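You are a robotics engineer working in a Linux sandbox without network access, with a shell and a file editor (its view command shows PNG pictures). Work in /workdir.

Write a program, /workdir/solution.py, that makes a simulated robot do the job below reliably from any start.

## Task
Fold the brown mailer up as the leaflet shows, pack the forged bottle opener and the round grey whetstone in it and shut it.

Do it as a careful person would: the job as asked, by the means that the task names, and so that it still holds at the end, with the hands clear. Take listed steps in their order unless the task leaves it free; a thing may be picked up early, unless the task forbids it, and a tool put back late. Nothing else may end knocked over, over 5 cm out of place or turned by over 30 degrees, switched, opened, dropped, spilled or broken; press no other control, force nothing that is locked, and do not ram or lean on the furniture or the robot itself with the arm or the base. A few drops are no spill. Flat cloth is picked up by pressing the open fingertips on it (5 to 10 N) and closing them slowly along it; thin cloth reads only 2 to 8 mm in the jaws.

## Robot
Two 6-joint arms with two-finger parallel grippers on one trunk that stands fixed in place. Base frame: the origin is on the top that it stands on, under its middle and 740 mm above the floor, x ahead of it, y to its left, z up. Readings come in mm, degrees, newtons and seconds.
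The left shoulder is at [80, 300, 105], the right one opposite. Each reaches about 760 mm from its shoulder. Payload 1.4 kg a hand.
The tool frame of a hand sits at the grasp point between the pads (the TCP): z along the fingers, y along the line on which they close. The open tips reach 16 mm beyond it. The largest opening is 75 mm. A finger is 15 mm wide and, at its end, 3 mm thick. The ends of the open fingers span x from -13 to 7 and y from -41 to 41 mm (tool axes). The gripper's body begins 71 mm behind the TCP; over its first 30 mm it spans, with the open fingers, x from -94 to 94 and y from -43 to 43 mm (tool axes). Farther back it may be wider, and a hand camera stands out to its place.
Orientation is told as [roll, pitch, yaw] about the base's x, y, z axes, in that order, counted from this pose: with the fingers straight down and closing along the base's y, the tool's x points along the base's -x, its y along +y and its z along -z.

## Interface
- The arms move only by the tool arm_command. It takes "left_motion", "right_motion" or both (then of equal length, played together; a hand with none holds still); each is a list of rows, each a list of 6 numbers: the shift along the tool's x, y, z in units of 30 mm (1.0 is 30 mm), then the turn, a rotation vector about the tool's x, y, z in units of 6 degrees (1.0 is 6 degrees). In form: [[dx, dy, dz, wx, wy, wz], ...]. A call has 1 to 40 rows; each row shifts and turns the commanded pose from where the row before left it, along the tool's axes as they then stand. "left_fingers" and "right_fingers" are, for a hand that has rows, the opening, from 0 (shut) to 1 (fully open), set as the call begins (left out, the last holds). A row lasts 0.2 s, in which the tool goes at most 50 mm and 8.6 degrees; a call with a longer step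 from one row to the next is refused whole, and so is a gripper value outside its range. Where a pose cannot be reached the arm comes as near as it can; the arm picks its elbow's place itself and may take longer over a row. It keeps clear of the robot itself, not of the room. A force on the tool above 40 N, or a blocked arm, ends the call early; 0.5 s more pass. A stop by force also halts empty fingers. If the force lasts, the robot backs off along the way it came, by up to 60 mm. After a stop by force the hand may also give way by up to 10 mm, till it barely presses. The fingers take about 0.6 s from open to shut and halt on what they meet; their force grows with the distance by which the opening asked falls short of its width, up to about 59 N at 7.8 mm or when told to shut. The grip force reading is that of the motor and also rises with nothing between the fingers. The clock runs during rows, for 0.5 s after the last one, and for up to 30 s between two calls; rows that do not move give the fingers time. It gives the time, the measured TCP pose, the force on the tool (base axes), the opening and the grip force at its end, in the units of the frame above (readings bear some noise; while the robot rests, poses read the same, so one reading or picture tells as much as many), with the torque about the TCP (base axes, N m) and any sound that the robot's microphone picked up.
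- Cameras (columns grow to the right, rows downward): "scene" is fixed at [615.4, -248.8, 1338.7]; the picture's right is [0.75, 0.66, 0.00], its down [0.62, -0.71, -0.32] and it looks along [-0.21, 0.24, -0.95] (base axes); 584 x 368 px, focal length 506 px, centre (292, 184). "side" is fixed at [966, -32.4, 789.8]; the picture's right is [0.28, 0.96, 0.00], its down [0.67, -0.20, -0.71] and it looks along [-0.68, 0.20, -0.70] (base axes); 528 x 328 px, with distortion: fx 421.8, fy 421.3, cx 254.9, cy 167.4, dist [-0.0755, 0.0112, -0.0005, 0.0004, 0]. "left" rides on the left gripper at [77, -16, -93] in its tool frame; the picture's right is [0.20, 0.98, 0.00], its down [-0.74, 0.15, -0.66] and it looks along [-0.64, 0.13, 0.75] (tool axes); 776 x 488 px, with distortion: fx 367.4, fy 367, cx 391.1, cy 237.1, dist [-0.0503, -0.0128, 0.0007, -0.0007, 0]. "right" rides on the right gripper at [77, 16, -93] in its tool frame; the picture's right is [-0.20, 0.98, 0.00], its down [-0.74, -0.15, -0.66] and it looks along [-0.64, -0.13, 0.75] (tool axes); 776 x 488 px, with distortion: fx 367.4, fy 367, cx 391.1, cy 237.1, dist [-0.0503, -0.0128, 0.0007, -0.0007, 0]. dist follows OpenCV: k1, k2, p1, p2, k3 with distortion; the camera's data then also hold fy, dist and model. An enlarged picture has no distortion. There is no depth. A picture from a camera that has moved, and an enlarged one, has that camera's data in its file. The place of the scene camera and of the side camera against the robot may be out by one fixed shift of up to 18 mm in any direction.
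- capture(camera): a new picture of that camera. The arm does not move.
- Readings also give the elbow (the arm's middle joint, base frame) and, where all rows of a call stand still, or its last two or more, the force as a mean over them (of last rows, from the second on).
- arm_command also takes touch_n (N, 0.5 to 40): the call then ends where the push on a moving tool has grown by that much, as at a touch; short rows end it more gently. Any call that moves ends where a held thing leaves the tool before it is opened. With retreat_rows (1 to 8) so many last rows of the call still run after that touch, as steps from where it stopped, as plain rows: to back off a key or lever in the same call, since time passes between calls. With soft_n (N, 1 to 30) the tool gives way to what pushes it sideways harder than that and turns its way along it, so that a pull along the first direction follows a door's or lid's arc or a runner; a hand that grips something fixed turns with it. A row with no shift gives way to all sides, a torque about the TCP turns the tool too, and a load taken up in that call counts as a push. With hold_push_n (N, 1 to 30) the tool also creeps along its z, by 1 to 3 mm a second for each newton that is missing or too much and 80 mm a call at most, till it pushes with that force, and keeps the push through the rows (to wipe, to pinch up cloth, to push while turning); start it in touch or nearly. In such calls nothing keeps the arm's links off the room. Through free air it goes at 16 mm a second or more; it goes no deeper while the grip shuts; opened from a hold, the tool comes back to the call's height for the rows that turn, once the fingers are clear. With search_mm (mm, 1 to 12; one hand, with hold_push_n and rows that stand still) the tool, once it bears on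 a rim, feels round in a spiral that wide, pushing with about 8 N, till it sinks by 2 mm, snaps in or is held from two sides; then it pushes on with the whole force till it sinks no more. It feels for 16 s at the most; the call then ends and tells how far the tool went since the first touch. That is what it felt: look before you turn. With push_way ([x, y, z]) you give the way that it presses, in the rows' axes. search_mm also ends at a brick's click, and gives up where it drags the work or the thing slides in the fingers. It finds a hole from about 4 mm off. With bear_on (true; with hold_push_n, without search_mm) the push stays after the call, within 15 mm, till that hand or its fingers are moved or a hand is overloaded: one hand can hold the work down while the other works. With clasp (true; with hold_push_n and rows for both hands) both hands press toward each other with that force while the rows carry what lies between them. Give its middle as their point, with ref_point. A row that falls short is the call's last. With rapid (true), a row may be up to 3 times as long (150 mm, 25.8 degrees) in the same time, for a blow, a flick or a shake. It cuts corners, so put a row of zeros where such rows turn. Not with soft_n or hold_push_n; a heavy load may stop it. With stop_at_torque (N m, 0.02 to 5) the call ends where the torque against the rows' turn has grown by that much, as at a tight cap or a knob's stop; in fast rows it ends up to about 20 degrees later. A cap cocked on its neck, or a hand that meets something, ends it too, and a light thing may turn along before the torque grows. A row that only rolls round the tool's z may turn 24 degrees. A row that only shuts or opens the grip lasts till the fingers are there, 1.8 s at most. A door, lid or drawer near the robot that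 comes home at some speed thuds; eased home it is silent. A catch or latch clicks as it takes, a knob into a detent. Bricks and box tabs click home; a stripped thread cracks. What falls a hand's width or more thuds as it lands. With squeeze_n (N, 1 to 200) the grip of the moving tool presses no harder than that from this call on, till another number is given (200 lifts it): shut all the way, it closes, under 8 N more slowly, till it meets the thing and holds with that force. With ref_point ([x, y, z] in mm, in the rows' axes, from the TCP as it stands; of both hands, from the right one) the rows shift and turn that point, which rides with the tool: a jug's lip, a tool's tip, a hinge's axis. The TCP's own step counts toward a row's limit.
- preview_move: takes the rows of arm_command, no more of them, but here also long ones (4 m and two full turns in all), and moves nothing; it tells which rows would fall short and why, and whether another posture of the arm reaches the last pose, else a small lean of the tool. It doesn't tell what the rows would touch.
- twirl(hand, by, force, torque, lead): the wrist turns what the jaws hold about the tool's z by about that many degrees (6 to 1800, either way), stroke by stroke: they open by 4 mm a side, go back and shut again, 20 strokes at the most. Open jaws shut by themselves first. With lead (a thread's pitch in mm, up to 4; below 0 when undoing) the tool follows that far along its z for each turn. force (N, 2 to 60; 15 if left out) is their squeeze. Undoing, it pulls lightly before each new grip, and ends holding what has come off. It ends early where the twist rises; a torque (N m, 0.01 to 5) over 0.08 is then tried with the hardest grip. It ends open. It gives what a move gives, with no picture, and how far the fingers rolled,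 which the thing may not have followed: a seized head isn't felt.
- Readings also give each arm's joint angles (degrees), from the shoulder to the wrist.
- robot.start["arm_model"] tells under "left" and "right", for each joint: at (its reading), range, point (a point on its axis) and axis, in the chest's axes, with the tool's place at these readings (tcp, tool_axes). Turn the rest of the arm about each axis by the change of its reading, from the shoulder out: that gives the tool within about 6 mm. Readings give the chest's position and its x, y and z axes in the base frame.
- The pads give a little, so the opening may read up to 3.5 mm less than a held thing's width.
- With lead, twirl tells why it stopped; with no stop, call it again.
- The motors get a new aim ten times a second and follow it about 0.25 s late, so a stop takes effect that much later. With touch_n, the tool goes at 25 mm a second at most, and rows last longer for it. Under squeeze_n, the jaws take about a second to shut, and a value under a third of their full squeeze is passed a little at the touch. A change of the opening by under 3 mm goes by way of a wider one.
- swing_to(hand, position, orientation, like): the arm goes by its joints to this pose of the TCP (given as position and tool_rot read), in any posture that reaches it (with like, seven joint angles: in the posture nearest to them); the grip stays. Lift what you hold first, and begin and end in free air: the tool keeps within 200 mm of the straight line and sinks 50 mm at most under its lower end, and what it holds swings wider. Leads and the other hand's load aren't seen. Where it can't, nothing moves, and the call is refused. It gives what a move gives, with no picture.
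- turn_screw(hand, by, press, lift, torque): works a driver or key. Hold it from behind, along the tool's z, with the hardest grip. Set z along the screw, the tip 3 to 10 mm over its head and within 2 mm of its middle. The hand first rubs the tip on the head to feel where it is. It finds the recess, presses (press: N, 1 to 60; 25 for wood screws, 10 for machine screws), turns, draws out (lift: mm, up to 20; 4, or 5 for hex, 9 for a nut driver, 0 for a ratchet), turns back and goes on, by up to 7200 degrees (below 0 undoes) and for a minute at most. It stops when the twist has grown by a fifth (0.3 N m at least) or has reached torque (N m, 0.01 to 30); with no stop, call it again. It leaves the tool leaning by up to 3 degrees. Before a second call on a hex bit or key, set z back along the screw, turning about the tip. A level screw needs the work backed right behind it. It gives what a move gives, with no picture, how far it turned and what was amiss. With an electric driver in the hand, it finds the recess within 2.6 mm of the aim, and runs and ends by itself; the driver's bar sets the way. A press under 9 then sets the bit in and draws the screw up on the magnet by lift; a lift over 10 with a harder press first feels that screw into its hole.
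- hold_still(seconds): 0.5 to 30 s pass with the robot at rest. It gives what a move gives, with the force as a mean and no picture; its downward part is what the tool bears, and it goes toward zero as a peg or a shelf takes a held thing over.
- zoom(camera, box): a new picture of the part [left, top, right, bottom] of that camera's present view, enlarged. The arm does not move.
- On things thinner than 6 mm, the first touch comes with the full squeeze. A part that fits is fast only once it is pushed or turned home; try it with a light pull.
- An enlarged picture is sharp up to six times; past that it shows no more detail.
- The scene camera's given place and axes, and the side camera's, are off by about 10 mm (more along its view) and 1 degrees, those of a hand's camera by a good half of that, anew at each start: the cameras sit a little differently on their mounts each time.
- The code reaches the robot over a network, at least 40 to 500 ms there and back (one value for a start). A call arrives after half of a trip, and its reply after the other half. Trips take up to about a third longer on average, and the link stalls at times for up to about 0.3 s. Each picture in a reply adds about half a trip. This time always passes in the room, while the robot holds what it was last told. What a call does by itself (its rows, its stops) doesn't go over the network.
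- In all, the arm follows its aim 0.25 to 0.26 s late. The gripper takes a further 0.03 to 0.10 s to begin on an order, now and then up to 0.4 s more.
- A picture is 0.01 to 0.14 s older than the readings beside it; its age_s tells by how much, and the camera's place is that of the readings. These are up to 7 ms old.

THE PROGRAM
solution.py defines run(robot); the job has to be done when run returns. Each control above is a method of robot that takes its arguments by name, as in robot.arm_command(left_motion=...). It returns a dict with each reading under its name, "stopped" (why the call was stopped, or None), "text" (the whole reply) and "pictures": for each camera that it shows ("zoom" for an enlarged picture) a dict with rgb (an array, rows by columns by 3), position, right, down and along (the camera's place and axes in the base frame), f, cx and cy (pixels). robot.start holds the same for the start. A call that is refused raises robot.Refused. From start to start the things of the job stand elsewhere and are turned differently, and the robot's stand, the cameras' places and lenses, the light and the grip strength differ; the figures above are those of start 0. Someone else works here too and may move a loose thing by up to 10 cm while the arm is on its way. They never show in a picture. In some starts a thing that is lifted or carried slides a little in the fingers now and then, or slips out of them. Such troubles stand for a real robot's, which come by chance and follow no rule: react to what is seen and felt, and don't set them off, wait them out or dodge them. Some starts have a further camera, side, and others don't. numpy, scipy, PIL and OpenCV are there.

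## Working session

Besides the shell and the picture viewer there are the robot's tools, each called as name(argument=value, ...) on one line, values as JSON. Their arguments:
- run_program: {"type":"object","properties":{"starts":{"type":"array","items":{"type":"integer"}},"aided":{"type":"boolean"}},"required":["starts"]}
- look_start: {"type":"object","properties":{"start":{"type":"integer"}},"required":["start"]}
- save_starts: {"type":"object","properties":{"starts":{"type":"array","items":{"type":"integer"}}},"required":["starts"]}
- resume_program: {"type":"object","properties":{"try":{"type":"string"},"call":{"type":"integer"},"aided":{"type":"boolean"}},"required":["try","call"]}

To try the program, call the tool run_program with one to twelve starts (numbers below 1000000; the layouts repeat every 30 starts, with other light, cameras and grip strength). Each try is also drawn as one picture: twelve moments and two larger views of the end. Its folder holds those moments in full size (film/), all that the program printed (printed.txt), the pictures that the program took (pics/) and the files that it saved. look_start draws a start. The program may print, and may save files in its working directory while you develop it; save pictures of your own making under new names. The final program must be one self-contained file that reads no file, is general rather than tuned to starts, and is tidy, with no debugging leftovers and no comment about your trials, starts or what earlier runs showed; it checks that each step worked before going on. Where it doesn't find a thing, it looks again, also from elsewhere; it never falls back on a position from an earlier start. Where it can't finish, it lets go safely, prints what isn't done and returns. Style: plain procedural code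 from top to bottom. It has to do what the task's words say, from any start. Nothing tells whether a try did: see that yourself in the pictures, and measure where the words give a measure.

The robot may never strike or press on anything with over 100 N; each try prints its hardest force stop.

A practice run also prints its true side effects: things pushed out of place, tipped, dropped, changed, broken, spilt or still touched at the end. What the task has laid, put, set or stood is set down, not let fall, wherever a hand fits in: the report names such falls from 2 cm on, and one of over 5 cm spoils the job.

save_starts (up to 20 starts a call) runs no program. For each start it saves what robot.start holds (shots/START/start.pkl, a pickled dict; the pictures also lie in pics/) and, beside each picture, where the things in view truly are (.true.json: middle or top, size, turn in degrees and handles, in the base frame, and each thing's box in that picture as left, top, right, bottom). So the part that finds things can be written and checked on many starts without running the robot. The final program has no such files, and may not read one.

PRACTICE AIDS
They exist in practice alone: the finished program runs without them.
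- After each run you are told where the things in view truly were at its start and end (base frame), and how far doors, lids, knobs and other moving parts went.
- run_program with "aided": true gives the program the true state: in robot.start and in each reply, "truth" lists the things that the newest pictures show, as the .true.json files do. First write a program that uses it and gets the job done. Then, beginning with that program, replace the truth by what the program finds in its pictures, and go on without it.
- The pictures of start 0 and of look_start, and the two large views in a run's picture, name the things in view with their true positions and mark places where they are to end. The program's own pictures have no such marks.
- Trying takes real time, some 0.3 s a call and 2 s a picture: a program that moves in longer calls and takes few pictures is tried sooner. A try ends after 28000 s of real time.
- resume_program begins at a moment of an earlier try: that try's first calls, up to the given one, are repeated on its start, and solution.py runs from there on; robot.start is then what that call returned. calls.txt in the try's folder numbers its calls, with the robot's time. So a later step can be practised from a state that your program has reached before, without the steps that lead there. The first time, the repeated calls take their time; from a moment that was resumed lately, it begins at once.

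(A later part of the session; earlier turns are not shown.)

```bash
cd /workdir; cat dev/fold.py | sed -n 150,366p
```

```text
    for wall in ("front", "back"):
        if fold(wall + " ear" + TAG[s]) < 62:
            fold_ear(s, wall)
    move(HAND[s], [porch(s)], step=25, turn=8)
    withdraw(-s, [-35 * s, 0, 85])


def on_wall(s, tip=0.0, press=0.0, away=0.0):
    """The hand on side s with the front wall between its fingers, and the mailer tipped toward that side."""
    axes = spin(X, 90 - fold("front")) @ posed(s, 33, 0, 0)
    place = on_panel("front", {}, 38 * s, -84.5, -CARD / 2)[0] - away * axes[:, 2]
    edge, turn = X * 99 * s, spin(s * Y, tip)
    return pose(edge + turn @ (place - edge), turn @ axes, push=-press * UP)


def grasp_wall(s, least, aside=0):
    """The hand on side s takes the front wall, holds it at least that steep, and slides the mailer
    to its stand, or that far along its length from there."""
    hand = HAND[s]
    move(hand, [pose([110 * s, -60, 120], posed(s, 30, -8, 10)), on_wall(s, away=58)], 36, step=25, turn=8)
    doubt(3, 1.5)
    see(hand, {"front": 8})
    move(hand, [on_wall(s)], step=10)
    grip(hand, 0); say("holding", hand)
    if not 1 < width(hand) < 8:
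        raise Stuck("the front wall is not between the fingers")
    state["folds"]["front"] = max(fold("front"), least)
    state["belief"][:3] = STAND - [0, aside, 0]
    move(hand, [on_wall(s, press=1)], step=10, turn=3)
    follow(hand, on_wall(s)[0][0])
    doubt(4, 2)


def let_go_wall(s, *angles):
    """Takes the strain off the front wall, lets it back to these angles and opens the fingers."""
    for angle in (fold("front"), *angles):
        state["folds"]["front"] = angle
        move(HAND[s], [on_wall(s)], rest=1)
    grip(HAND[s], 20)
    move(HAND[s], [on_wall(s, away=60)], step=15)


def follow(hand, x):
    """The mailer has gone along its length with this hand, which is at x on it."""
    state["belief"][:2] += (hand_pose(hand)[0][0] - x) * box_frame()[1][:2, 0]


def press_ears(s):
    """Presses both ears on side s down with the two fingertips, which holds the front and back walls upright.
    Meanwhile the other hand lets its flap up a little, so that the ears on that side get under it."""
    hand, other, ears = HAND[s], HAND[-s], {"front ear" + TAG[s]: -1, "back ear" + TAG[s]: 1}
    loose = {"front": 4, "back": 3, **dict.fromkeys(ears, 8)}
    place, axes = hand_pose(other)
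    easing = [(state["goal"][other], state["extra"][other])] + trace(other, [pose(place + [-4 * s, 0, 18], axes)], 6, 6)

    def astride(walls, up=0.0, force=0.0):
        front, back = (on_panel(name, walls, 132.2 * s, 99.4 * sy, -CARD / 2)[0] for name, sy in ears.items())
        across = unit(back - front)
        axes = pointing(np.cross(across, np.cross(posed(s, 25, 0, 0)[:, 2], across)), s * np.cross(across, UP))
        lead = 2.5 * Y if walls else -3 * s * X
        return pose((front + back) / 2 + up * UP + lead, axes, push=-force * UP), np.linalg.norm(back - front) - 3

    for _ in range(3):
        for up in (50, 14):
            waypoint, opening = astride({}, up)
            move(hand, [waypoint], opening)
            doubt(2, 1)
            look(hand, loose)
        waypoint, opening = astride({})
        move(hand, [astride({}, 5)[0], waypoint, astride({}, 0, 5)[0]], opening, step=5); say("landed", hand)
        play({other: easing}); say("eased", hand, other)
        for t in (0.5, 1):
            waypoint, opening = astride({name: fold(name) + t * (goal - fold(name)) for name, goal in zip(loose, (93, 93, 90, 90))}, 0, 7)
            move(hand, [waypoint], opening, step=3, squeeze_n=8); say("pressed", hand)
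        play({other: easing[::-1]}); say("caught again", hand, other)
        _, behind, above = hand_pose(hand)[0] - hand_goal(hand)
        if abs(behind + 2.5) < 7 and above > -5:
            state["folds"].update(front=90, back=90)
            return
        lift(hand, by=45)
    raise Stuck("the fingers slid off the ears")


def over_side(s, at, outer, curl, out, front, opening, push=0.0, off=2.0):
    """The hand on side s with its inner fingertip on the side flap, that far from the mailer's middle;
    with an opening below zero it is the outer fingertip."""
    tag, top = TAG[s], min(curl * 0.5, 60)
    folds = {"outer" + tag: outer, "top" + tag: top, "inner" + tag: curl - top}
    place, panel = on_panel(("outer" if at < 160 else "inner") + tag, folds, at * s, -5, off)
    axes = posed(s, out, -front, 90)
    return pose(place, axes, TIP + Y * np.sign(-s * axes[0, 1]) * opening / 2, push * panel[:, 2])


def lift_flat_side(s):
    """One hand tips the mailer, so that the other gets a finger under the side flap and raises it. Gives the way over the top."""
    hand, holder = HAND[s], HAND[-s]
    start, before = over_side(s, 153, 33, 0, 50, 0, 24), hand_pose(holder)[0][0]
    move(holder, [on_wall(-s, tip=23)], turn=4); say("tipped", holder)
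    move(hand, [pose([215 * s, -5, 45], *start[1:3]), start], step=15); shot("under", (0, -500, 200))
    move(holder, [on_wall(-s), on_wall(-s, press=16)], turn=4); say("lowered", hand, holder); shot("lowered", (0, -500, 200))
    follow(holder, before)
    rows = ((153, 48, 0, 48, 2), (153, 62, 0, 45, 5), (153, 76, 0, 42, 8))
    move(hand, [over_side(s, *row, 24, 1.5) for row in rows], step=8); say("raised", hand); shot("raised", (0, -500, 200))
    rows = ((170, 80, 6, 38, 11), (184, 88, 22, 34, 14), (194, 92, 46, 32, 16), (194, 94, 70, 28, 21), (194, 94, 96, 26, 26))
    return [over_side(s, *row, 60, 1.2) for row in rows] + [over_side(s, 194, 92, 102, 24, 27, 48, 1.5)]


def lift_creased_side(s):
    """Raises a side flap that is curled already, with the outer finger. Gives the way over the top."""
    move(HAND[-s], [on_wall(-s, press=16)])
    way = [over_side(s, 138, 50, 0, 50, 4, -72, off=14)] + [over_side(s, 138, outer, 0, 48, 8, -72, 1) for outer in (52, 64, 76)]
    move(HAND[s], [pose([200 * s, -5, 45], *way[0][1:3]), *way], 72, step=9); say("raised", HAND[s]); shot("raised", (0, -500, 200))
    return [over_side(s, 138, 91, 0, *row, 1.5) for row in ((48, 10, -60), (38, 18, -60), (30, 25, -60), (28, 27, -48))]


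def raise_side(s):
    """One hand holds the front wall, while the other sweeps the side flap up and over the ears and keeps it there."""
    hand, holder = HAND[s], HAND[-s]
    grasp_wall(-s, 77 if s == 1 else 83, -s * 30)
    move(hand, [pose([250 * s, 5, 80], posed(s, 42, 0, 90))], 24, step=25, turn=8)
    look(hand, {"back": 5}); say("shifted", hand, holder)
    *way, last = lift_creased_side(s) if fold("top" + TAG[s]) + fold("inner" + TAG[s]) > 50 else lift_flat_side(s)
    state["folds"]["front"] = 92
    move(holder, [on_wall(-s, press=16)])
    move(hand, way, 60, step=9); say("over", hand, holder); shot("over", (0, -500, 200))
    if s * (hand_pose(hand)[0] - hand_goal(hand))[0] > 14:
        raise Stuck("the finger did not get under the side flap")
    move(hand, [last], 48, step=8); say("caught", hand, holder)
    let_go_wall(-s, 83)
    state["folds"].update({name + TAG[s]: angle for name, angle in (("outer", 88), ("top", 70), ("inner", 32), ("front ear", 90), ("back ear", 90))})
    shot("caught", (200, -500, 200)); mark("over" + TAG[s])


def roll_side(s):
    """Pinches the inner side wall down over the ears, and deeper if its edge jams on the floor. Rolling the shut
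    fingers outward lifts its tabs over the floor; rolling them inward drives the tabs into their slots."""
    hand, tag = HAND[s], TAG[s]

    def rolled(out, force=0.0, outward=0.0):
        return pose(place + outward * s * X, posed(s, out, -27, 90), push=-force * UP)

    def roll_out(force):
        for out in (-7, -2, 3, 8, 13):
            move(hand, [rolled(out, force)], turn=1); say("roll", hand); fine(tag)
            if width(hand) < 7.5:
                raise Stuck("the side wall is not between the fingers")
            if width(hand) < 9.7:
                break
        return width(hand) < 10.5 or state["clicks"]

    first = (192, 116, 19, 41), (194, 132, 8, 37), (198, 146, -4, 33), (203, 156, -13, 30)
    for pinches in (first, [(200, 152, -8, 34), (206, 157, -13, 31)], [(200, 152, -8, 34), (209, 158, -13, 32)]):
        for at, curl, out, opening in pinches:
            move(hand, [over_side(s, at, 90, curl, out, 27, opening, off=0)], opening, step=8, rest=1, squeeze_n=30); say("pinch", hand); fine(tag)
            follow(hand, hand_goal(hand)[0])
        place = hand_pose(hand)[0] + 3 * s * X + (at - 194) * UP
        move(hand, [rolled(-13)], 0, rest=2); say("shut", hand); fine(tag)
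        if roll_out(0):
            break
    place = hand_pose(hand)[0]
    for again in range(3):
        if again == 1 and s == 1:
            hold_flap(-s)
        if again:
            roll_out(8)
        for out, outward in ((-9, 0), (-13, 0), (-17, 3), (-21, 6), (-25, 8), (-29, 10)):
            move(hand, [rolled(out, 8, outward)], turn=1); say("back", hand); fine(tag)
            if state["clicks"] > 1:
                break
        if state["clicks"]:
            break
        move(hand, [rolled(-9, 8)], turn=2)
    move(hand, [rolled(-8)], 26, rest=1, squeeze_n=200); say("opened", hand); fine(tag)
    follow(hand, 95.5 * s + hand_pose(hand)[0][0] - place[0])


def hold_flap(s):
    """The hand on side s lets go of the ears and presses the flat side flap on the table."""
    hand, place, axes = HAND[s], np.array([142.0 * s, 0, CARD]), posed(s, 25, 0, 0)
    lift(hand, by=30)
    move(hand, [pose(place + 65 * UP, axes)], 0)
    bear_down({hand: (place, axes)}, 16); say("flap held", hand, HAND[-s])


def square_side(s):
    """Presses the top of a locked side wall level."""
    hand, axes = HAND[s], posed(s, 0, -27, 90)
    move(hand, [pose([94 * s, -5, 76], axes)], step=10)
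    for x in (94 * s, 91.5 * s):
        move(hand, [pose([x, -5, 71], axes)], 0, rest=2)
        move(hand, [pose([x, -5, 62], axes, push=-force * UP) for force in (0, 6, 11, 15)], step=4); say("home", hand); fine(TAG[s])
        lift(hand, by=8)


def close_side(s):
    """Folds a side flap up, over the ears and down, till its two tabs click into the floor."""
    if s in state["locked"]:
        return
    raise_side(s)
    kept = state["belief"][:3].copy()
    if s == 1:
        press_ears(-s)
    else:
        hold(-s, [-95 * s, -18, 62], posed(-s, 43, -16, 90), 12, up=50)
    state["belief"][:3] = kept
    state["clicks"] = 0
    mark("pressed" + TAG[s])
    roll_side(s)
    square_side(s)
    if not state["clicks"]:
        raise Stuck("the side wall's tabs did not click")
    state["locked"].add(s)
    state["folds"].update({name + TAG[s]: 90 for name in ("outer", "top", "inner", "front ear", "back ear")}, front=84, back=85)
    withdraw(s, [15 * s, -10, 40])
    withdraw(-s, [-10 * s, 0, 40])
    doubt(5, 2)
    see(HAND[s], {"front": 6, "back": 6}); say("side"); shot("side", (0, -500, 300)); fine(TAG[s])
```

```bash
cd /workdir; cat tmp/sl.sh; for s in 182 196 170; do echo == $s; bash tmp/sl.sh 078_start$s | cut -c1-200 | head -70; done
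```

```text
grep -v "^MARK" /workdir/runs/$1/log.txt | sed -E 's/\| box \[([^]]*)\] ([0-9.]+ [0-9]+).*/\1/; s/ +/ /g; s/ t[0-9]+ / /; s/(outer|top|inner)=//g' | cut -c1-70 | tr '\n' '|' | sed -E 's/\|([a-z])/\n\1/g'; echo
== 182
 blank (array([370., 115., 80.]), np.float32(0.74978894))| look left 7 good 588 0.90 chg [ 1.8 -2.2 -2.5 5.5 7.3 -3.6] box [368.| look right 12 good 560 0.83 chg [-0.6 4. -3.1 -7.6 -0.2 -6.7] box [36|
lifted 0 #60 L [-287 208 18] w17 off [ 4 1 -9] 375 115 79| park [ 480. 400. -166.6] 19.165141165873194
down #63 L [ 316 -102 2] w17 off [2 3 0] 375 115 79|DONE set the bottle opener aside #66 375 115 79| opener [ 487 403 -170] z9 tstone [602 342 -89] z9 t0 {'whetstone': ar|DONE set the whetstone aside 
slid #75 293 1 76| look left 77 good 620 0.76 chg [-0.4 0.2 -0.1 -6. 6.4 -0.1] box [283.| look right 78 good 381 0.84 chg [ 0.3 -0.3 -0.7 0.2 1.3 0.4] box [284| look left 84 good 385 0.68 chg [-0.1 0.
slid #84 257 -46 19| look left 86 good 757 0.81 chg [ 0.1 -0.3 0.2 0.9 0.7 -0.7] box [247.| look right 87 good 295 0.68 chg [-0.1 -0. -0.1 -0.4 2. -0.3] box [247| look left 93 good 336 0.73 chg [-0.3 
slid #93 237 -43 -19| look left 95 good 709 0.82 chg [ 0.2 0.1 0.4 1.2 1.5 -0.6] box [229.8| look right 96 good 326 0.69 chg [-0.1 0.1 0.1 2.2 1.2 -0.2] box [227.| look left 102 good 336 0.81 chg [-0.
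slid #102 216 -27 -53| look left 104 good 625 0.85 chg [ 0.4 0.2 0.1 -0.1 1.2 0.1] box [207.| look right 105 good 420 0.82 chg [0.2 0.1 0.2 0.1 2.8 0.6] box [206.2| look left 111 good 456 0.83 chg [-0
slid #111 201 -5 -87| look right 113 good 564 0.89 chg [ 0. -0. 0.1 0.4 -0.1 -1.2] box [190| look left 114 good 711 0.90 chg [ 0.3 -0.4 -0.1 -0.3 1. 0.1] box [189| look right 120 good 521 0.86 chg [-0
slid #120 242 3 -90|DONE slide the mailer into place #120 242 3 -90| opener [ 487 403 -170] z9 tstone [602 342 -89] z9 t0 {'whetstone': ar| look right 123 good 641 0.85 chg [ 1. -0. -0.1 -0.2 1.1 -0.9
prised #145 R [ 48 -65 39] w75 off [ 0 3 -3] 254 4 -89|DONE lift the front wall #145 254 4 -89| opener [ 487 403 -170] z9 tstone [602 342 -89] z9 t0 {'whetstone': ar| look left 148 good 527 0.77 chg [
met #152 R [ 18 -81 9] w40 off [ 1 3 -6] 254 4 -89
drawn #153 R [ 17 -68 31] w40 off [ 1 4 -5] 254 4 -89
drawn #154 R [ 23 -40 49] w40 off [-2 -3 -5] 257 3 -87
gripped #160 R [ 23 -55 31] w3 off [-2 3 -2] 257 3 -87
gripped #161 R [ 23 -55 31] w2 off [-2 3 -2] 257 3 -87
nearer #163 R [ 21 -39 35] w2 off [-4 11 2] 218 3 -90| look left 165 good 530 0.67 chg [ 0.8 -1.1 -0.3 1.8 -15.5 -2.1] box [
cranked #167 R [ 21 86 127] w2 off [ -4 -13 -3] L [-52 81 0] w0 off [-
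left #168 R [ 24 91 127] w2 off [-1 -8 -3] 283 -2 -90
over #169 R [ 24 120 120] w2 off [-1 -2 0] 298 -2 -90
over #170 R [ 24 147 103] w2 off [-1 4 -2] 311 -2 -91
over #171 R [ 23 158 92] w2 off [-2 0 4] 316 -2 -91
over #172 R [ 23 167 85] w2 off [-2 2 8] 321 -2 -91
flat #174 R [ 19 -43 35] w2 off [-6 8 2] 227 5 -90| look left 177 good 509 0.67 chg [-0.6 0.8 -0.3 -0.9 -2.1 -0.8] box [2
free #180 267 5 -88| look right 181 good 543 0.57 chg [-0.2 0.2 -1.6 -2.7 -6. 2. ] box [25
free #181 267 5 -88
over #183 R [13 -6 32] w41 off [-3 -7 -3] 270 3 -87| look right 186 good 341 0.47 chg [-0.3 0.1 -1.9 -0.8 -3.5 -0.7] box [
front #186 R [ 9 -60 84] w40 off [ 1 0 -5] 270 3 -86|DONE raise the front and back walls #188 270 4 -86| opener [ 487 403 -170] z9 tstone [602 342 -89] z9 t0 {'whetstone': ar| look left 190 good 474 0
swept #194 R [ 70 -31 23] w0 off [-1 2 -4] 271 3 -86| look right 196 good 603 0.73 chg [ 0.2 0. 0.3 0.6 -0.5 -0.7] box [260
ear #196 R [156 -29 48] w0 off [ 0 6 -3] 271 3 -86| look right 198 good 512 0.79 chg [ 0.2 0. -0.4 2.2 1.9 1. ] box [260.
swept #199 R [71 44 30] w0 off [0 8 0] 271 3 -86| look right 201 good 429 0.83 chg [-0.4 -0.2 0.3 -0.7 -1.4 -1.7] box [
ear #201 R [154 42 51] w0 off [ 0 5 -1] 271 3 -86|DONE turn the right ears in #203 271 3 -86| opener [ 487 403 -170] z9 tstone [602 342 -89] z9 t0 {'whetstone': ar| look right 205 good 320 0.72 chg [-
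swept #209 L [-74 -38 30] w0 off [-2 -3 0] 271 3 -86| look left 211 good 605 0.67 chg [ 0.1 -0.1 -0.2 0.8 -0.8 -0.7] box [2
ear #211 L [-156 -38 53] w0 off [-2 0 0] 271 3 -86| look left 213 good 592 0.77 chg [ 0.7 -0.1 0.3 -0.5 1.1 2. ] box [258
swept #214 L [-71 38 30] w0 off [0 2 0] 271 3 -86| look left 216 good 510 0.84 chg [ 0.4 0.1 -0. 1.1 -1.5 -1.9] box [258
ear #216 L [-156 37 53] w0 off [-2 0 0] 271 3 -86|DONE turn the left ears in #218 271 3 -86| opener [ 487 403 -170] z9 tstone [602 342 -89] z9 t0 {'whetstone': ar| look left 220 good 688 0.76 chg [ 0.
holding #222 L [-39 -64 31] w2 off [-1 0 -1] 270 1 -87| look right 225 good 632 0.79 chg [ 1.1 0.7 -0.5 -0.5 0.8 0.7] box [25
shifted #225 R [251 9 78] w24 off [ 1 3 -3] L [-39 -60 31] w2 off [-2 
tipped #226 L [-57 -59 54] w2 off [-2 0 0] 263 46 -90
lowered #228 R [155 -2 16] w24 off [ 1 3 -3] L [-43 -65 25] w2 off [-5
raised #229 R [122 2 47] w24 off [-2 6 2] 263 38 -89
over #231 R [90 3 56] w60 off [4 5 6] L [-45 -54 27] w2 off [-7 -3 -7]
caught #232 R [82 3 57] w48 off [-1 6 6] L [-45 -54 27] w2 off [-7 -3 | look left 238 good 571 0.67 chg [ 0.6 -0.5 -0.7 5.9 -1.7 0.5] box [25| look left 240 good 276 0.39 chg [ 0.4 0.3 -0. 0.7 -0.4 1.
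landed #241 L [-100 2 55] w50 off [-2 -2 1] 263 46 -88
eased #242 L [-100 -1 55] w50 off [-2 -5 0] R [84 5 75] w48 off [ 0 3 
pressed #243 L [-102 -3 51] w37 off [-4 -7 -1] 263 46 -88
pressed #244 L [-103 -3 46] w22 off [-8 -6 -1] 263 46 -88
caught again #245 L [-103 -3 45] w22 off [-8 -6 -1] R [79 2 53] w48 of
pinch #246 R [76 4 53] w46 off [-10 8 6] 263 46 -88| 83.6 88.9 21.8 grip 0.5 46.1
pinch #247 R [80 4 51] w37 off [-7 9 8] 264 46 -88| 85.3 86.4 33.2 grip 0.2 37.0
pinch #248 R [87 5 42] w33 off [-1 10 5] 264 46 -88| 88.5 98.2 37.9 grip 1.9 33.0
pinch #249 R [94 5 39] w30 off [ 4 11 7] 264 46 -88| 88.9 98.2 54.4 grip 1.9 29.5
shut #250 R [92 10 56] w13 off [-1 5 8] 265 46 -88| 90.5 68.9 106.3 grip 23.8 13.1
roll #251 R [94 10 51] w10 off [1 5 3] 266 46 -87| 90.4 62.8 116.9 grip 26.3 9.8
roll #252 R [94 10 49] w8 off [1 5 0] 266 46 -88| 90.4 59.8 119.7 grip 27.4 8.5
back #253 R [95 9 42] w11 off [ 1 -1 -7] 266 46 -88| 90.4 73.6 106.6 grip 33.7 11.4| REMARK 254 ['heard: click, click']
back #254 R [95 7 43] w13 off [ 1 -3 -6] 265 47 -88| 90.4 80.3 100.1 grip 33.8 13.0
opened #255 R [95 14 48] w26 off [ 1 4 -1] 269 45 -86| 89.7 80.2 100.0 grip 0.1 26.0
home #258 R [94 -4 62] w0 off [0 1 0] 269 45 -86| 90.4 94.0 86.4 grip 40.8 0.0
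home #261 R [ 92 -13 37] w0 off [ 1 -8 -25] 269 45 -86| 89.5 92.7 86.6 grip 39.9 0.0| look right 265 good 546 0.70 chg [ -0.1 -1.7 -2. -15.6 -15.3 3.3] box
side #265 267 32 -88| 89.5 92.7 86.6 grip 40.5 0.0|DONE lock the right side wall #265 267 32 -88| opener [ 487 403 -170] z9 tstone [602 342 -89] z9 t0 {'whetstone': ar| look right 267 good 357 0.65 ch
holding #269 R [ 38 -49 31] w2 off [ 0 4 -2] 270 34 -87| look left 272 good 450 0.53 chg [ -1.4 -1.7 1.1 -11. -4.9 -3.8] box [
shifted #272 L [-263 0 77] w23 off [-2 0 0] R [ 31 -47 32] w2 off [-2 
tipped #273 R [ 57 -47 53] w2 off [ 1 5 -1] 268 -48 -89
lowered #275 L [-161 -5 10] w23 off [-7 0 -9] R [ 34 -44 29] w2 off [-
raised #276 L [-130 -1 38] w23 off [-6 3 -7] 278 -35 -88
over #278 L [-93 -2 48] w60 off [-7 0 -2] R [ 37 -40 29] w2 off [-1 11
caught #279 L [-88 -3 47] w49 off [-5 0 -5] R [ 37 -40 29] w2 off [-1 | look right 285 good 344 0.51 chg [ 0.8 -0. 0.9 -2.7 -11.6 -0.5] box [
pinch #287 L [-83 -5 48] w41 off [ 3 -2 1] 272 -46 -92| 83.3 91.6 8.2 grip 0.0 40.7
pinch #288 L [-81 -5 48] w37 off [ 7 -1 6] 272 -46 -92| 87.8 89.3 10.8 grip 0.4 36.7
pinch #289 L [-84 -6 48] w32 off [ 5 0 11] 272 -46 -92| 90.4 86.9 17.0 grip 0.1 32.5
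== 196
 blank (array([185., 220., 95.]), np.float32(0.5806672))| look right 7 good 465 0.75 chg [-2. -0.4 0.9 3.1 10.3 -4.2] box [198.| look left 12 good 260 0.82 chg [-1.6 0.2 1.2 -0.1 -6.7 0.1] box [199.| 
lifted 0 #61 L [-422 52 26] w16 off [ 4 1 -1] 193 226 93| park [ 220. 560. -301.6] 68.40403582878949
down #64 L [342 -55 5] w16 off [-2 1 3] 193 226 93|DONE set the bottle opener aside #67 193 226 93| opener [213 550 55] z9 tstone [ 81 469 105] z9 t0 {'whetstone': array|DONE set the whetstone aside #
slid #76 258 17 98| look left 78 good 392 0.88 chg [ 0.2 0.2 -0.1 -1. 2.3 -0.2] box [265.| look right 79 good 692 0.83 chg [-0.1 0.3 -0.3 -2.5 -0.2 -1.8] box [2| look left 85 good 635 0.81 chg [-0.5 0
slid #85 228 36 151| look left 87 good 315 0.64 chg [ 0.2 0.2 -0.4 -0.7 0.2 0.8] box [235.| look right 88 good 525 0.80 chg [-0. -0. 0.1 0.9 -2.9 0.3] box [236.1| look left 94 good 514 0.82 chg [-0.2 
slid #94 226 48 -180| look left 96 good 287 0.62 chg [ 0.1 -0.1 -0.1 1. 0.7 1.1] box [232. | look right 97 good 715 0.83 chg [-0. 0. -0.3 2. -0.6 0.3] box [233.2 | look left 103 good 519 0.87 chg [-0.
slid #103 208 44 -146| look left 105 good 347 0.68 chg [ 0.4 -0.4 -0.1 0.3 -0.1 1. ] box [21| look right 106 good 794 0.88 chg [ 0.1 -0.1 -0.2 0.3 -0.7 0.1] box [2| look left 112 good 702 0.83 chg [ 0
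slid #112 179 8 -89| look right 114 good 660 0.90 chg [-0.1 0.4 -0.2 -0.2 -1.1 0.7] box [1| look left 115 good 611 0.91 chg [-0.1 -0.6 -0.3 0.3 -0.8 0.7] box [18| look right 121 good 552 0.90 chg [-0.
slid #121 218 2 -88|DONE slide the mailer into place #121 218 2 -88| opener [213 550 55] z9 tstone [ 81 469 105] z9 t0 {'whetstone': array| look right 124 good 686 0.87 chg [ 0.5 0.1 -0.2 1.5 3.3 -1.9
prised #145 R [ 48 -64 41] w75 off [ 0 -1 -1] 225 3 -88|DONE lift the front wall #145 225 3 -88| opener [213 550 55] z9 tstone [ 81 469 105] z9 t0 {'whetstone': array| look left 148 good 481 0.73 chg 
met #152 R [ 15 -84 16] w40 off [-3 1 1] 225 3 -88
drawn #153 R [ 14 -71 37] w40 off [-2 1 1] 225 3 -88
drawn #154 R [ 19 -41 56] w40 off [-6 -5 3] 227 3 -87
gripped #160 R [ 23 -57 36] w3 off [-2 1 3] 227 2 -87
gripped #161 R [ 23 -58 35] w3 off [-2 0 2] 227 2 -87
nearer #163 R [ 20 -41 37] w3 off [-5 9 3] 196 5 -91| look left 165 good 541 0.74 chg [ 0.5 -0.8 1. 3.7 -10.7 1. ] box [199
cranked #167 R [ 23 82 132] w2 off [ -2 -17 2] L [-52 83 3] w0 off [-2
left #168 R [ 25 86 132] w2 off [ 0 -12 2] 254 3 -91
over #169 R [ 25 111 127] w2 off [ 0 -11 7] 267 2 -92
over #170 R [ 24 138 113] w2 off [-1 -4 9] 280 2 -92
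over #171 R [ 24 157 93] w2 off [-1 -2 5] 285 2 -92
over #172 R [ 24 161 89] w2 off [-1 -5 12] 287 2 -92
flat #174 R [ 18 -48 41] w2 off [-7 2 8] 195 11 -91| look left 177 good 443 0.67 chg [-0.3 0.3 -0.9 3.9 4.9 -1.3] box [247
free #180 243 7 -88| look right 181 good 604 0.61 chg [-0.2 0.4 -0.6 -2.7 -4.5 2.3] box [2
free #181 243 7 -88
over #183 R [12 -4 37] w40 off [-4 -5 2] 244 7 -88| look right 186 good 456 0.60 chg [ 0. -0.2 -0.8 -1.5 -0.2 -1.5] box [
front #186 R [ 8 -56 88] w40 off [1 1 1] 244 7 -88|DONE raise the front and back walls #188 244 7 -88| opener [213 550 55] z9 tstone [ 81 469 105] z9 t0 {'whetstone': array| look left 190 good 418 0.7
swept #194 R [ 73 -34 28] w0 off [ 1 -3 2] 244 6 -88| look right 196 good 605 0.70 chg [-0.1 -0.3 0.2 0.4 -1.6 0.1] box [24
ear #196 R [156 -33 52] w0 off [0 1 2] 244 6 -88| look right 198 good 591 0.82 chg [ 0.7 0.1 -0.7 1.7 1. 1.4] box [248.
swept #199 R [70 40 32] w0 off [-2 4 2] 244 6 -88| look right 201 good 461 0.83 chg [ 0.1 -0.2 0.5 -0.9 -2.7 -0.7] box [
ear #201 R [153 38 54] w0 off [-1 2 0] 244 6 -88|DONE turn the right ears in #203 244 6 -88| opener [213 550 55] z9 tstone [ 81 469 105] z9 t0 {'whetstone': array| look right 205 good 298 0.60 chg [-1
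swept #209 L [-72 -34 27] w0 off [ 0 -2 0] 245 7 -88| look left 211 good 518 0.65 chg [ 0.2 0.1 -0.2 0.6 -1.6 -1. ] box [24
ear #211 L [-156 -35 51] w0 off [-1 2 0] 245 7 -88| look left 213 good 598 0.84 chg [ 0. -0.1 0.5 -0.5 1.4 2.3] box [248.
swept #214 L [-73 37 31] w0 off [-1 2 2] 245 7 -88| look left 216 good 466 0.82 chg [-0. 0. -0.2 0.6 -2. -0.8] box [249. 
ear #216 L [-154 37 53] w0 off [1 1 0] 245 7 -88|DONE turn the left ears in #218 245 7 -88| opener [213 550 55] z9 tstone [ 81 469 105] z9 t0 {'whetstone': array| look left 220 good 534 0.66 chg [ 0.4
holding #222 L [-40 -64 31] w2 off [-2 0 0] 244 7 -88| look right 225 good 659 0.79 chg [ 2.5 -0.2 -0.2 -4.6 0.2 -0.5] box [
shifted #225 R [246 5 80] w24 off [0 0 0] L [-42 -61 32] w2 off [-3 -2
tipped #226 L [-58 -57 55] w2 off [-2 3 1] 248 41 -89
lowered #228 R [155 -5 19] w24 off [1 0 0] L [-41 -59 27] w2 off [-3 1
raised #229 R [121 -6 47] w24 off [-2 -1 1] 248 29 -88
over #231 R [87 -1 57] w60 off [1 1 6] L [-42 -51 29] w2 off [-4 1 -5]
caught #232 R [81 -1 55] w48 off [-2 1 4] L [-42 -51 29] w2 off [-4 0 | look left 238 good 487 0.63 chg [ 0.1 -0.8 0.2 2.7 -1.8 1.7] box [252| look left 240 good 274 0.40 chg [-0.2 0.1 0.1 -2.4 0.3 1.
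landed #241 L [-103 5 55] w53 off [-3 0 1] 248 32 -88
eased #242 L [-103 5 55] w53 off [-3 0 0] R [81 -1 74] w48 off [-1 1 1
pressed #243 L [-105 1 51] w37 off [-6 -4 0] 248 32 -88
pressed #244 L [-104 0 47] w23 off [-9 -3 1] 248 32 -88
caught again #245 L [-104 0 47] w23 off [-9 -3 1] R [80 -1 51] w48 off
pinch #246 R [78 -1 50] w41 off [-9 2 3] 248 32 -88| 84.0 80.4 38.0 grip 0.0 41.3
pinch #247 R [85 -1 45] w37 off [-2 3 3] 248 32 -88| 85.6 75.9 55.9 grip 2.1 36.9
pinch #248 R [91 -1 41] w33 off [2 5 3] 248 32 -88| 87.5 79.7 67.0 grip 1.7 32.7
pinch #249 R [94 -4 36] w30 off [4 2 4] 248 32 -88| 88.7 77.5 84.3 grip 2.2 30.3
shut #250 R [94 -3 49] w13 off [1 1 4] 248 32 -89| 90.4 64.4 115.4 grip 23.4 12.9
roll #251 R [92 -3 50] w9 off [-1 1 5] 248 32 -89| 90.4 59.8 119.7 grip 26.9 9.3
back #252 R [91 -6 47] w11 off [ 0 -3 -2] 247 33 -89| 90.4 63.9 115.9 grip 33.7 10.7
back #253 R [92 -7 46] w13 off [ 0 -4 -3] 247 33 -89| 90.4 71.9 108.2 grip 34.3 12.8
back #254 R [92 -9 46] w15 off [-3 -6 -4] 246 34 -90| 90.4 79.3 101.0 grip 32.6 14.6| REMARK 255 ['heard: click, click']
back #255 R [ 92 -10 47] w16 off [-6 -7 -3] 246 34 -90| 90.4 79.6 100.7 grip 31.4 15.6
opened #256 R [93 -3 51] w26 off [1 0 2] 246 34 -90| 89.6 78.3 100.8 grip 0.0 26.1
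home #259 R [96 -7 67] w0 off [ 2 -2 5] 246 34 -90| 89.8 79.6 100.7 grip 43.7 0.0
home #262 R [98 -9 66] w0 off [ 7 -4 4] 246 34 -90| 89.7 79.0 100.2 grip 43.5 0.0| look right 266 good 505 0.66 chg [-0.6 -0.7 0.9 -1.2 -2.3 -1.5] box [
side #266 245 34 -90| 89.6 79.0 100.2 grip 43.4 0.0|DONE lock the right side wall #266 245 34 -90| opener [213 550 55] z9 tstone [ 81 469 105] z9 t0 {'whetstone': array| look right 268 good 390 0.64 c
holding #270 R [ 41 -55 31] w2 off [ 3 -1 -2] 245 35 -90| look left 273 good 351 0.51 chg [-0.2 -0.1 0.7 -0.9 6.4 2.2] box [248
shifted #273 L [-252 11 80] w23 off [-1 0 -2] R [ 38 -53 31] w2 off [ 
tipped #274 R [ 60 -55 54] w2 off [ 4 -1 -1] 241 -42 -90
lowered #276 L [-156 -6 19] w23 off [-2 -1 0] R [ 45 -55 25] w2 off [ 
raised #277 L [-124 -5 47] w23 off [0 0 1] 242 -33 -90
over #279 L [-88 -2 52] w60 off [-3 0 2] R [ 43 -51 27] w2 off [ 5 0 -
caught #280 L [-82 -3 49] w49 off [ 1 0 -2] R [ 43 -51 27] w2 off [ 5 | look right 286 good 326 0.47 chg [ 4.6 -0.2 -0.5 -0.9 -7.5 -4. ] box 
pinch #288 L [-78 1 53] w42 off [8 4 6] 240 -39 -91| 89.3 97.4 9.9 grip 0.2 41.5
pinch #289 L [-85 1 50] w37 off [3 5 7] 240 -39 -91| 89.4 97.9 22.5 grip 1.1 37.0
== 170
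 blank (array([195., 55., 165.]), np.float32(0.8366637))| look right 7 good 414 0.75 chg [ 1.7 0.5 -5.7 8.7 21.5 -3.6] box [208| look left 12 good 496 0.81 chg [-1.4 -0.5 4.3 2.3 -0.7 -2.9] box [211| 
lifted -4 #738 R [139 243 23] w16 off [-2 2 -4] 213 68 165| park [ 180. -100. -33.3] -48.83587115350423
down #741 R [-14 176 4] w16 off [4 4 2] 213 68 165| grasp bottle opener ('left', 8, 180, 25, 0) 1| near [ 179.1 -108.7 330. ] 0.6398933 [ 187.1 -104.7 -33.3]
lifted 2 #753 L [-21 178 17] w17 off [ 1 -4 -10] 213 68 165| park [ 520. 500. -336.5] 56.072524102810576
down #756 L [-209 -500 0] w17 off [-3 3 -2] 213 68 165|DONE set the bottle opener aside #759 213 68 165| opener [528 492 22] z9 tstone [482 346 -72] z9 t0 {'whetstone': array|DONE set the whetstone as
slid #768 229 55 164| look left 770 good 308 0.62 chg [-0.1 0.1 -0.4 -0. 1.8 0.2] box [228.| look right 771 good 635 0.79 chg [ 0.1 0.3 -0.1 -0.2 0.6 -1. ] box [2| look left 777 good 532 0.91 chg [-0.
slid #777 219 40 -167| look left 779 good 331 0.65 chg [ 0.2 -0.1 -0.2 0.3 0.8 1. ] box [216| look right 780 good 723 0.84 chg [-0.3 0.1 -0.1 1. -1. 0.2] box [216.| look left 786 good 534 0.85 chg [-0
slid #786 210 32 -141| look left 788 good 402 0.73 chg [ 0.1 -0.3 -0.4 1.1 0.7 0.5] box [206| look right 789 good 750 0.87 chg [ 0.1 -0. -0.6 1.6 -0.5 0.2] box [20| look left 795 good 669 0.78 chg [ 0
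slid #795 191 5 -94| look right 797 good 640 0.91 chg [-0.1 0.4 -0.2 -0.5 -0. 0.5] box [18| look left 798 good 624 0.92 chg [-0.1 -0.2 -0.3 -0.2 -0.6 -0.3] box [| look right 804 good 508 0.84 chg [-0.
slid #804 220 1 -90|DONE slide the mailer into place #804 220 1 -90| opener [528 492 22] z9 tstone [482 346 -72] z9 t0 {'whetstone': array| look right 807 good 647 0.84 chg [ 0. -0.2 0. 6.4 0.8 -2.1] 
prised #828 R [ 52 -61 42] w74 off [3 1 0] 225 2 -90|DONE lift the front wall #828 225 2 -90| opener [528 492 22] z9 tstone [482 346 -72] z9 t0 {'whetstone': array| look left 831 good 479 0.71 chg [ 0
met #835 R [ 21 -82 15] w40 off [ 4 2 -1] 225 2 -90
drawn #836 R [ 20 -70 36] w40 off [ 4 0 -1] 225 1 -90
drawn #837 R [ 24 -43 55] w40 off [-1 -7 2] 226 1 -90
gripped #843 R [ 26 -58 35] w3 off [1 0 2] 226 1 -90
gripped #844 R [ 26 -58 35] w3 off [1 0 2] 226 1 -90
nearer #846 R [ 25 -40 36] w3 off [ 0 10 3] 206 4 -90| look left 848 good 572 0.75 chg [ 0.7 -0.7 1.2 2. -12. 0.7] box [200.
cranked #850 R [ 28 82 130] w3 off [ 3 -17 0] L [-49 80 2] w0 off [ 1 
left #851 R [ 28 86 130] w3 off [ 3 -13 0] 265 3 -91
over #852 R [ 28 113 125] w3 off [ 3 -9 5] 278 2 -91
over #853 R [ 28 140 111] w3 off [ 3 -3 7] 291 2 -92
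over #854 R [ 28 159 93] w3 off [3 0 6] 301 1 -92
over #855 R [ 28 166 88] w2 off [ 3 0 11] 304 1 -92
flat #857 R [ 18 -46 43] w3 off [-7 4 10] 208 13 -91| look left 860 good 453 0.68 chg [-0.6 0.9 -0.8 1.7 2.8 -2.7] box [248
free #863 255 7 -88| look right 864 good 557 0.56 chg [-0.1 0.4 -0.3 -2.7 -6.3 1.4] box [2
free #864 255 7 -88
over #866 R [15 -2 38] w40 off [-1 -3 3] 256 6 -87| look right 869 good 402 0.53 chg [-0.1 -0. -1.6 -2.8 -2.1 -0.9] box [
front #869 R [ 9 -58 89] w39 off [2 1 1] 257 6 -87|DONE raise the front and back walls #871 256 7 -87| opener [528 492 22] z9 tstone [482 346 -72] z9 t0 {'whetstone': array| look left 873 good 471 0.7
swept #877 R [ 73 -32 28] w0 off [ 1 -1 1] 258 5 -87| look right 879 good 595 0.69 chg [-0.2 -0.3 0.4 -0. -1.3 -0.1] box [2
ear #879 R [157 -34 52] w0 off [2 1 1] 258 5 -87| look right 881 good 592 0.83 chg [ 0.7 0.3 -0.5 1.2 1.7 0.1] box [252
swept #882 R [73 39 31] w0 off [1 3 1] 258 4 -87| look right 884 good 479 0.87 chg [-0.1 -0.2 0.3 -0.7 -2. -0.7] box [2
ear #884 R [158 38 54] w0 off [3 1 1] 258 4 -87|DONE turn the right ears in #886 258 5 -87| opener [528 492 22] z9 tstone [482 346 -72] z9 t0 {'whetstone': array| look right 888 good 336 0.68 chg [-0.
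swept #892 L [-70 -37 24] w0 off [ 2 -1 -6] 258 5 -87| look left 894 good 585 0.66 chg [ 0.3 -0.1 -0.5 0.2 -0.5 -0.9] box [2
ear #894 L [-153 -39 47] w0 off [ 2 0 -7] 258 5 -87| look left 896 good 600 0.80 chg [ 0.3 -0.2 0.7 -0.8 2. 2.5] box [252.
swept #897 L [-69 39 23] w0 off [ 2 4 -6] 258 5 -87| look left 899 good 499 0.81 chg [-0.2 0.2 -0.3 0.8 -2. -1.8] box [252
ear #899 L [-154 36 46] w0 off [ 1 0 -6] 258 5 -87|DONE turn the left ears in #901 258 5 -87| opener [528 492 22] z9 tstone [482 346 -72] z9 t0 {'whetstone': array| look left 903 good 680 0.77 chg [ 0
holding #905 L [-37 -62 26] w2 off [ 1 0 -6] 256 4 -87| look right 908 good 641 0.79 chg [ 2.2 0.2 1.1 -1.1 9.2 1.4] box [250
shifted #908 R [252 15 81] w24 off [ 3 1 -1] L [-38 -61 24] w2 off [-2
tipped #909 L [-56 -60 47] w2 off [ 0 0 -7] 253 48 -91
lowered #911 R [158 -6 18] w24 off [ 4 -1 -1] L [-42 -63 18] w2 off [ 
raised #912 R [126 -1 48] w24 off [2 4 2] 254 37 -90
over #914 R [90 1 57] w60 off [4 3 7] L [-39 -56 21] w2 off [ -1 -4 -1
caught #915 R [83 1 59] w48 off [0 4 8] L [-39 -56 21] w2 off [ -1 -4 | look left 921 good 535 0.62 chg [ 1. -0.8 1.3 2.4 -1.8 1.6] box [253.| look left 923 good 251 0.38 chg [ 0.3 0. 0.1 -0.6 -0.7 0.
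landed #924 L [-94 5 57] w49 off [2 2 3] 256 41 -91
eased #925 L [-92 1 56] w49 off [ 5 -2 2] R [90 5 79] w48 off [5 4 1] 
pressed #926 L [-93 0 49] w36 off [ 4 -4 -2] 259 42 -93
pressed #927 L [-90 3 47] w22 off [5 0 1] 259 42 -93
caught again #928 L [-90 3 47] w22 off [6 0 1] R [82 2 60] w48 off [-1
pinch #929 R [78 4 57] w42 off [-8 7 10] 259 43 -93| 82.5 79.6 29.3 grip 0.1 42.0
pinch #930 R [84 4 52] w37 off [-4 8 10] 259 43 -93| 84.2 68.9 55.0 grip 1.6 37.0
pinch #931 R [87 2 45] w33 off [-1 8 7] 259 43 -93| 88.2 70.4 70.6 grip 0.8 32.9
pinch #932 R [93 0 38] w30 off [3 6 5] 259 43 -93| 89.2 73.2 84.6 grip 2.5 30.3
shut #933 R [94 1 49] w12 off [1 0 2] 259 43 -93| 90.4 64.5 115.3 grip 27.0 12.1
roll #934 R [93 3 51] w9 off [0 3 5] 260 43 -93| 90.4 59.8 119.7 grip 28.9 9.1
back #935 R [93 1 48] w10 off [ 0 -2 -4] 260 43 -93| 90.4 60.7 118.9 grip 34.4 10.0
back #936 R [93 1 48] w12 off [ 0 -2 -3] 260 44 -93| 90.4 64.4 115.4 grip 30.9 11.9
back #937 R [92 -1 49] w13 off [-4 -4 -3] 259 45 -94| 90.4 65.4 114.5 grip 34.3 13.1
back #938 R [92 -1 49] w13 off [-7 -4 -3] 259 45 -94| 90.4 65.4 114.5 grip 34.0 13.1
back #939 R [92 -1 48] w13 off [-9 -4 -3] 260 45 -94| 90.4 65.4 114.5 grip 33.2 13.1
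back #940 R [92 -1 48] w13 off [-11 -4 -3] 260 45 -94| 90.4 65.3 114.5 grip 34.2 13.1
flap held #945 L [-143 -3 -1] w0 off [-1 -3 -3] R [94 3 42] w8 off [ 1
roll #946 R [95 3 41] w8 off [ 2 0 -10] 258 43 -90| 90.4 59.1 120.4 grip 27.1 8.3
back #947 R [94 2 43] w8 off [ 1 -1 -9] 258 43 -90| 90.4 59.6 119.9 grip 27.4 8.3
back #948 R [93 2 47] w9 off [ 0 -1 -4] 257 43 -90| 90.4 60.7 118.9 grip 28.1 8.8
back #949 R [93 2 48] w9 off [-3 -1 -3] 257 43 -91| 90.4 62.7 117.0 grip 31.8 9.3
back #950 R [93 2 50] w10 off [-7 -2 -1] 257 43 -91| 90.4 66.2 113.6 grip 34.0 10.5
back #951 R [93 1 50] w12 off [-8 -2 -1] 257 43 -91| 90.4 71.6 108.5 grip 33.1 11.8
back #952 R [94 1 50] w14 off [-9 -2 -1] 257 43 -91| 90.4 75.7 104.6 grip 33.4 13.8
roll #954 R [94 2 41] w8 off [ 1 -1 -10] 257 43 -91| 90.4 59.1 120.4 grip 28.9 8.3
back #955 R [94 1 43] w8 off [ 1 -2 -9] 257 43 -91| 90.4 59.3 120.2 grip 29.3 8.3
```

```bash
cd /workdir; cat > tmp/sl2.sh <<'E'
grep -v "^MARK\|^   look\|^DONE\|^   opener" /workdir/runs/$1/log.txt | sed -E 's/\| box \[([^]]*)\] ([0-9.]+ [0-9]+).*//; s/ +/ /g; s/ t[0-9]+ / /; s/(outer|top|inner)=//g' | cut -c1-70 | tr '\n' '|' | sed -E 's/\|([a-z])/\n\1/g' | grep -E "^(pinch|shut|roll|back|opened|home|RETRY|flap|Trouble)" | cut -c1-${4:-110} | sed -n "$2,$3p"
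E
echo 170; bash tmp/sl2.sh 078_start170 21 40; echo 182; bash tmp/sl2.sh 078_start182 13 60; echo 196;  bash tmp/sl2.sh 078_start196 14 40
```

```text
170
roll #954 R [94 2 41] w8 off [ 1 -1 -10] | 90.4 59.1 120.4 grip 28.9 8.3
back #955 R [94 1 43] w8 off [ 1 -2 -9] | 90.4 59.3 120.2 grip 29.3 8.3
back #956 R [93 1 48] w9 off [ 0 -2 -4] | 90.4 60.3 119.3 grip 30.0 8.8
back #957 R [93 1 49] w9 off [-3 -2 -3] | 90.4 62.4 117.3 grip 33.1 9.1
back #958 R [93 1 50] w11 off [-6 -2 -2] | 90.4 66.1 113.8 grip 31.7 10.7
back #959 R [93 0 50] w12 off [-8 -3 -2] | 90.4 70.6 109.5 grip 32.6 12.1
back #960 R [94 0 49] w13 off [-9 -3 -3] | 90.4 75.6 104.6 grip 33.2 13.4
opened #962 R [95 5 58] w26 off [2 2 7] | 85.2 51.4 83.3 grip 0.1 26.4
home #965 R [103 -7 65] w0 off [ 9 -2 3] | 51.8 44.6 72.6 grip 36.0 0.0
home #968 R [97 -7 66] w0 off [ 5 -2 4] | 50.6 44.3 73.5 grip 35.9 0.0|Trouble: the side wall's tabs did not c
182
pinch #287 L [-83 -5 48] w41 off [ 3 -2 1] | 83.3 91.6 8.2 grip 0.0 40.7
pinch #288 L [-81 -5 48] w37 off [ 7 -1 6] | 87.8 89.3 10.8 grip 0.4 36.7
pinch #289 L [-84 -6 48] w32 off [ 5 0 11] | 90.4 86.9 17.0 grip 0.1 32.5
pinch #290 L [-90 -6 41] w30 off [0 0 9] | 90.4 95.5 33.1 grip 0.0 29.6
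shut #291 L [-97 -7 47] w14 off [-4 -1 -3] | 90.4 96.0 63.2 grip 26.1 13.8
roll #292 L [-96 -6 51] w12 off [-3 0 1] | 90.4 95.9 63.4 grip 27.4 11.7
roll #293 L [-96 -6 50] w11 off [-3 0 0] | 90.4 95.9 63.4 grip 28.2 11.2
roll #294 L [-97 -6 48] w10 off [-5 0 -2] | 89.6 95.9 64.5 grip 30.6 10.1
roll #295 L [-98 -6 48] w10 off [-5 0 -2] | 89.0 95.3 66.1 grip 28.3 9.9
roll #296 L [-99 -6 49] w10 off [-6 0 -1] | 89.0 95.3 66.1 grip 27.9 9.8
back #297 L [-98 -9 46] w11 off [ 1 -2 -3] | 89.0 96.5 64.5 grip 32.7 10.8
back #298 L [-98 -9 46] w11 off [ 1 -3 -3] | 89.0 96.7 64.3 grip 33.8 11.0
back #299 L [-98 -9 46] w11 off [ 3 -3 -3] | 89.0 96.7 64.2 grip 31.7 11.1
back #300 L [-98 -9 46] w11 off [ 6 -2 -3] | 89.0 96.7 64.2 grip 31.8 11.2
back #301 L [-99 -8 47] w11 off [ 8 -2 -2] | 89.0 96.7 64.2 grip 32.3 11.2
back #302 L [-99 -8 48] w9 off [10 -2 -1] | 89.0 95.5 65.9 grip 30.1 9.4| REMARK 303 ['stopped in row 10 (left
roll #305 L [-100 -7 53] w0 off [-2 -1 4] | 83.0 84.6 29.2 grip 39.7 0.0|Trouble: the side wall is not between
pinch #338 L [-70 -7 50] w42 off [17 -3 4] | 73.9 65.9 48.5 grip 1.7 41.6
pinch #339 L [-76 -6 48] w38 off [12 -2 6] | 87.6 55.0 61.4 grip 4.0 37.5| REMARK 340 ['stopped in row 3 (left
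pinch #341 L [-89 -5 40] w33 off [-1 0 2] | 89.9 80.8 58.4 grip 0.1 32.9
pinch #342 L [-92 -6 37] w30 off [-2 0 5] | 90.4 89.7 62.6 grip 0.9 30.0
shut #343 L [-92 -4 56] w14 off [ 1 2 10] | 90.4 73.0 97.4 grip 26.9 14.4
roll #344 L [-93 -5 52] w9 off [0 1 6] | 90.4 62.9 116.8 grip 29.8 9.4
back #345 L [-93 -9 46] w10 off [ 0 -4 -6] | 90.4 69.9 110.2 grip 31.8 10.1
back #346 L [-93 -10 45] w12 off [ 0 -5 -7] | 90.4 77.9 102.4 grip 33.5 11.7| REMARK 347 ['heard: click, click
back #347 L [-93 -11 46] w13 off [ 3 -6 -6] | 90.4 82.0 98.4 grip 33.9 12.6
opened #348 L [-90 -3 55] w27 off [3 2 3] | 89.6 82.0 98.3 grip 0.0 26.6
home #351 L [-91 -7 60] w0 off [ 3 -2 -2] | 89.7 86.8 93.6 grip 40.1 0.0
home #354 L [-89 -8 60] w0 off [ 2 -3 -2] | 89.7 88.8 91.6 grip 40.4 0.0
backed #512 L [ 8 63 45] w0 off [3 4 3] 
pinch #515 R [ 2 -26 98] w60 off [ 2 4 -7] 
pinch #516 R [ 3 -24 95] w49 off [ 3 1 -8] 
pinch #517 R [ 4 -19 94] w43 off [ 4 2 -8] 
pinch #518 R [ 4 -16 94] w36 off [ 4 1 -8] | REMARK 519 ['stopped in row 2 (right hand): the held thing left t
pinch #520 R [ 2 -11 101] w28 off [ 2 4 -1] | REMARK 521 ['stopped in row 2 (right hand): the held thing left 
opened #527 R [ -4 -18 86] w38 off [-4 16 12] 
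opened #528 R [ -7 -21 83] w45 off [-7 16 9] 
opened #529 R [ -8 -27 77] w52 off [-8 14 5] 
opened #530 R [ -7 -34 75] w61 off [-7 12 4] 
opened #531 R [ -5 -43 72] w70 off [-5 8 3] 
196
pinch #288 L [-78 1 53] w42 off [8 4 6] | 89.3 97.4 9.9 grip 0.2 41.5
pinch #289 L [-85 1 50] w37 off [3 5 7] | 89.4 97.9 22.5 grip 1.1 37.0
pinch #290 L [-90 1 44] w33 off [-1 6 6] | 89.5 97.9 41.5 grip 1.5 33.2
pinch #291 L [-94 -1 38] w30 off [-4 5 5] | 89.7 97.7 60.7 grip 1.3 30.0
shut #292 L [-85 4 54] w15 off [8 5 7] | 90.5 71.2 100.9 grip 14.3 15.3
roll #293 L [-84 5 52] w9 off [9 6 6] | 90.4 61.3 118.3 grip 36.5 8.7
back #294 L [-78 5 47] w10 off [ 5 -1 -5] | 90.4 67.6 112.4 grip 34.2 10.5
back #295 L [-78 3 48] w12 off [ 6 -2 -5] | 90.4 74.7 105.6 grip 32.2 12.1| REMARK 296 ['heard: click, click']
back #296 L [-77 2 48] w13 off [ 9 -3 -4] | 90.4 79.8 100.6 grip 33.3 13.2
opened #297 L [-83 6 54] w26 off [1 1 2] | 89.6 79.8 100.1 grip 0.0 26.5
home #300 L [-120 -29 26] w0 off [-26 -24 -36] | 89.6 79.8 99.8 grip 38.9 0.0
home #303 L [-93 -7 65] w0 off [-2 -2 3] | 89.6 79.8 99.7 grip 39.2 0.0
backed #494 L [ 7 64 43] w0 off [2 5 1] 
pinch #497 R [ 3 -26 106] w59 off [3 4 1] 
pinch #498 R [ 3 -24 105] w51 off [3 2 1] 
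pinch #499 R [ 3 -21 104] w41 off [3 0 2] 
pinch #500 R [ 3 -17 104] w34 off [3 0 3] 
pinch #501 R [ 3 -14 104] w29 off [3 0 3] 
opened #506 R [ 3 -29 76] w37 off [3 4 1] 
opened #507 R [ 3 -32 71] w44 off [ 3 6 -3] 
opened #508 R [ 3 -37 68] w52 off [ 3 5 -5] 
opened #509 R [ 6 -44 66] w61 off [ 6 2 -4] 
opened #510 R [ 7 -49 65] w70 off [ 7 1 -4] 
```

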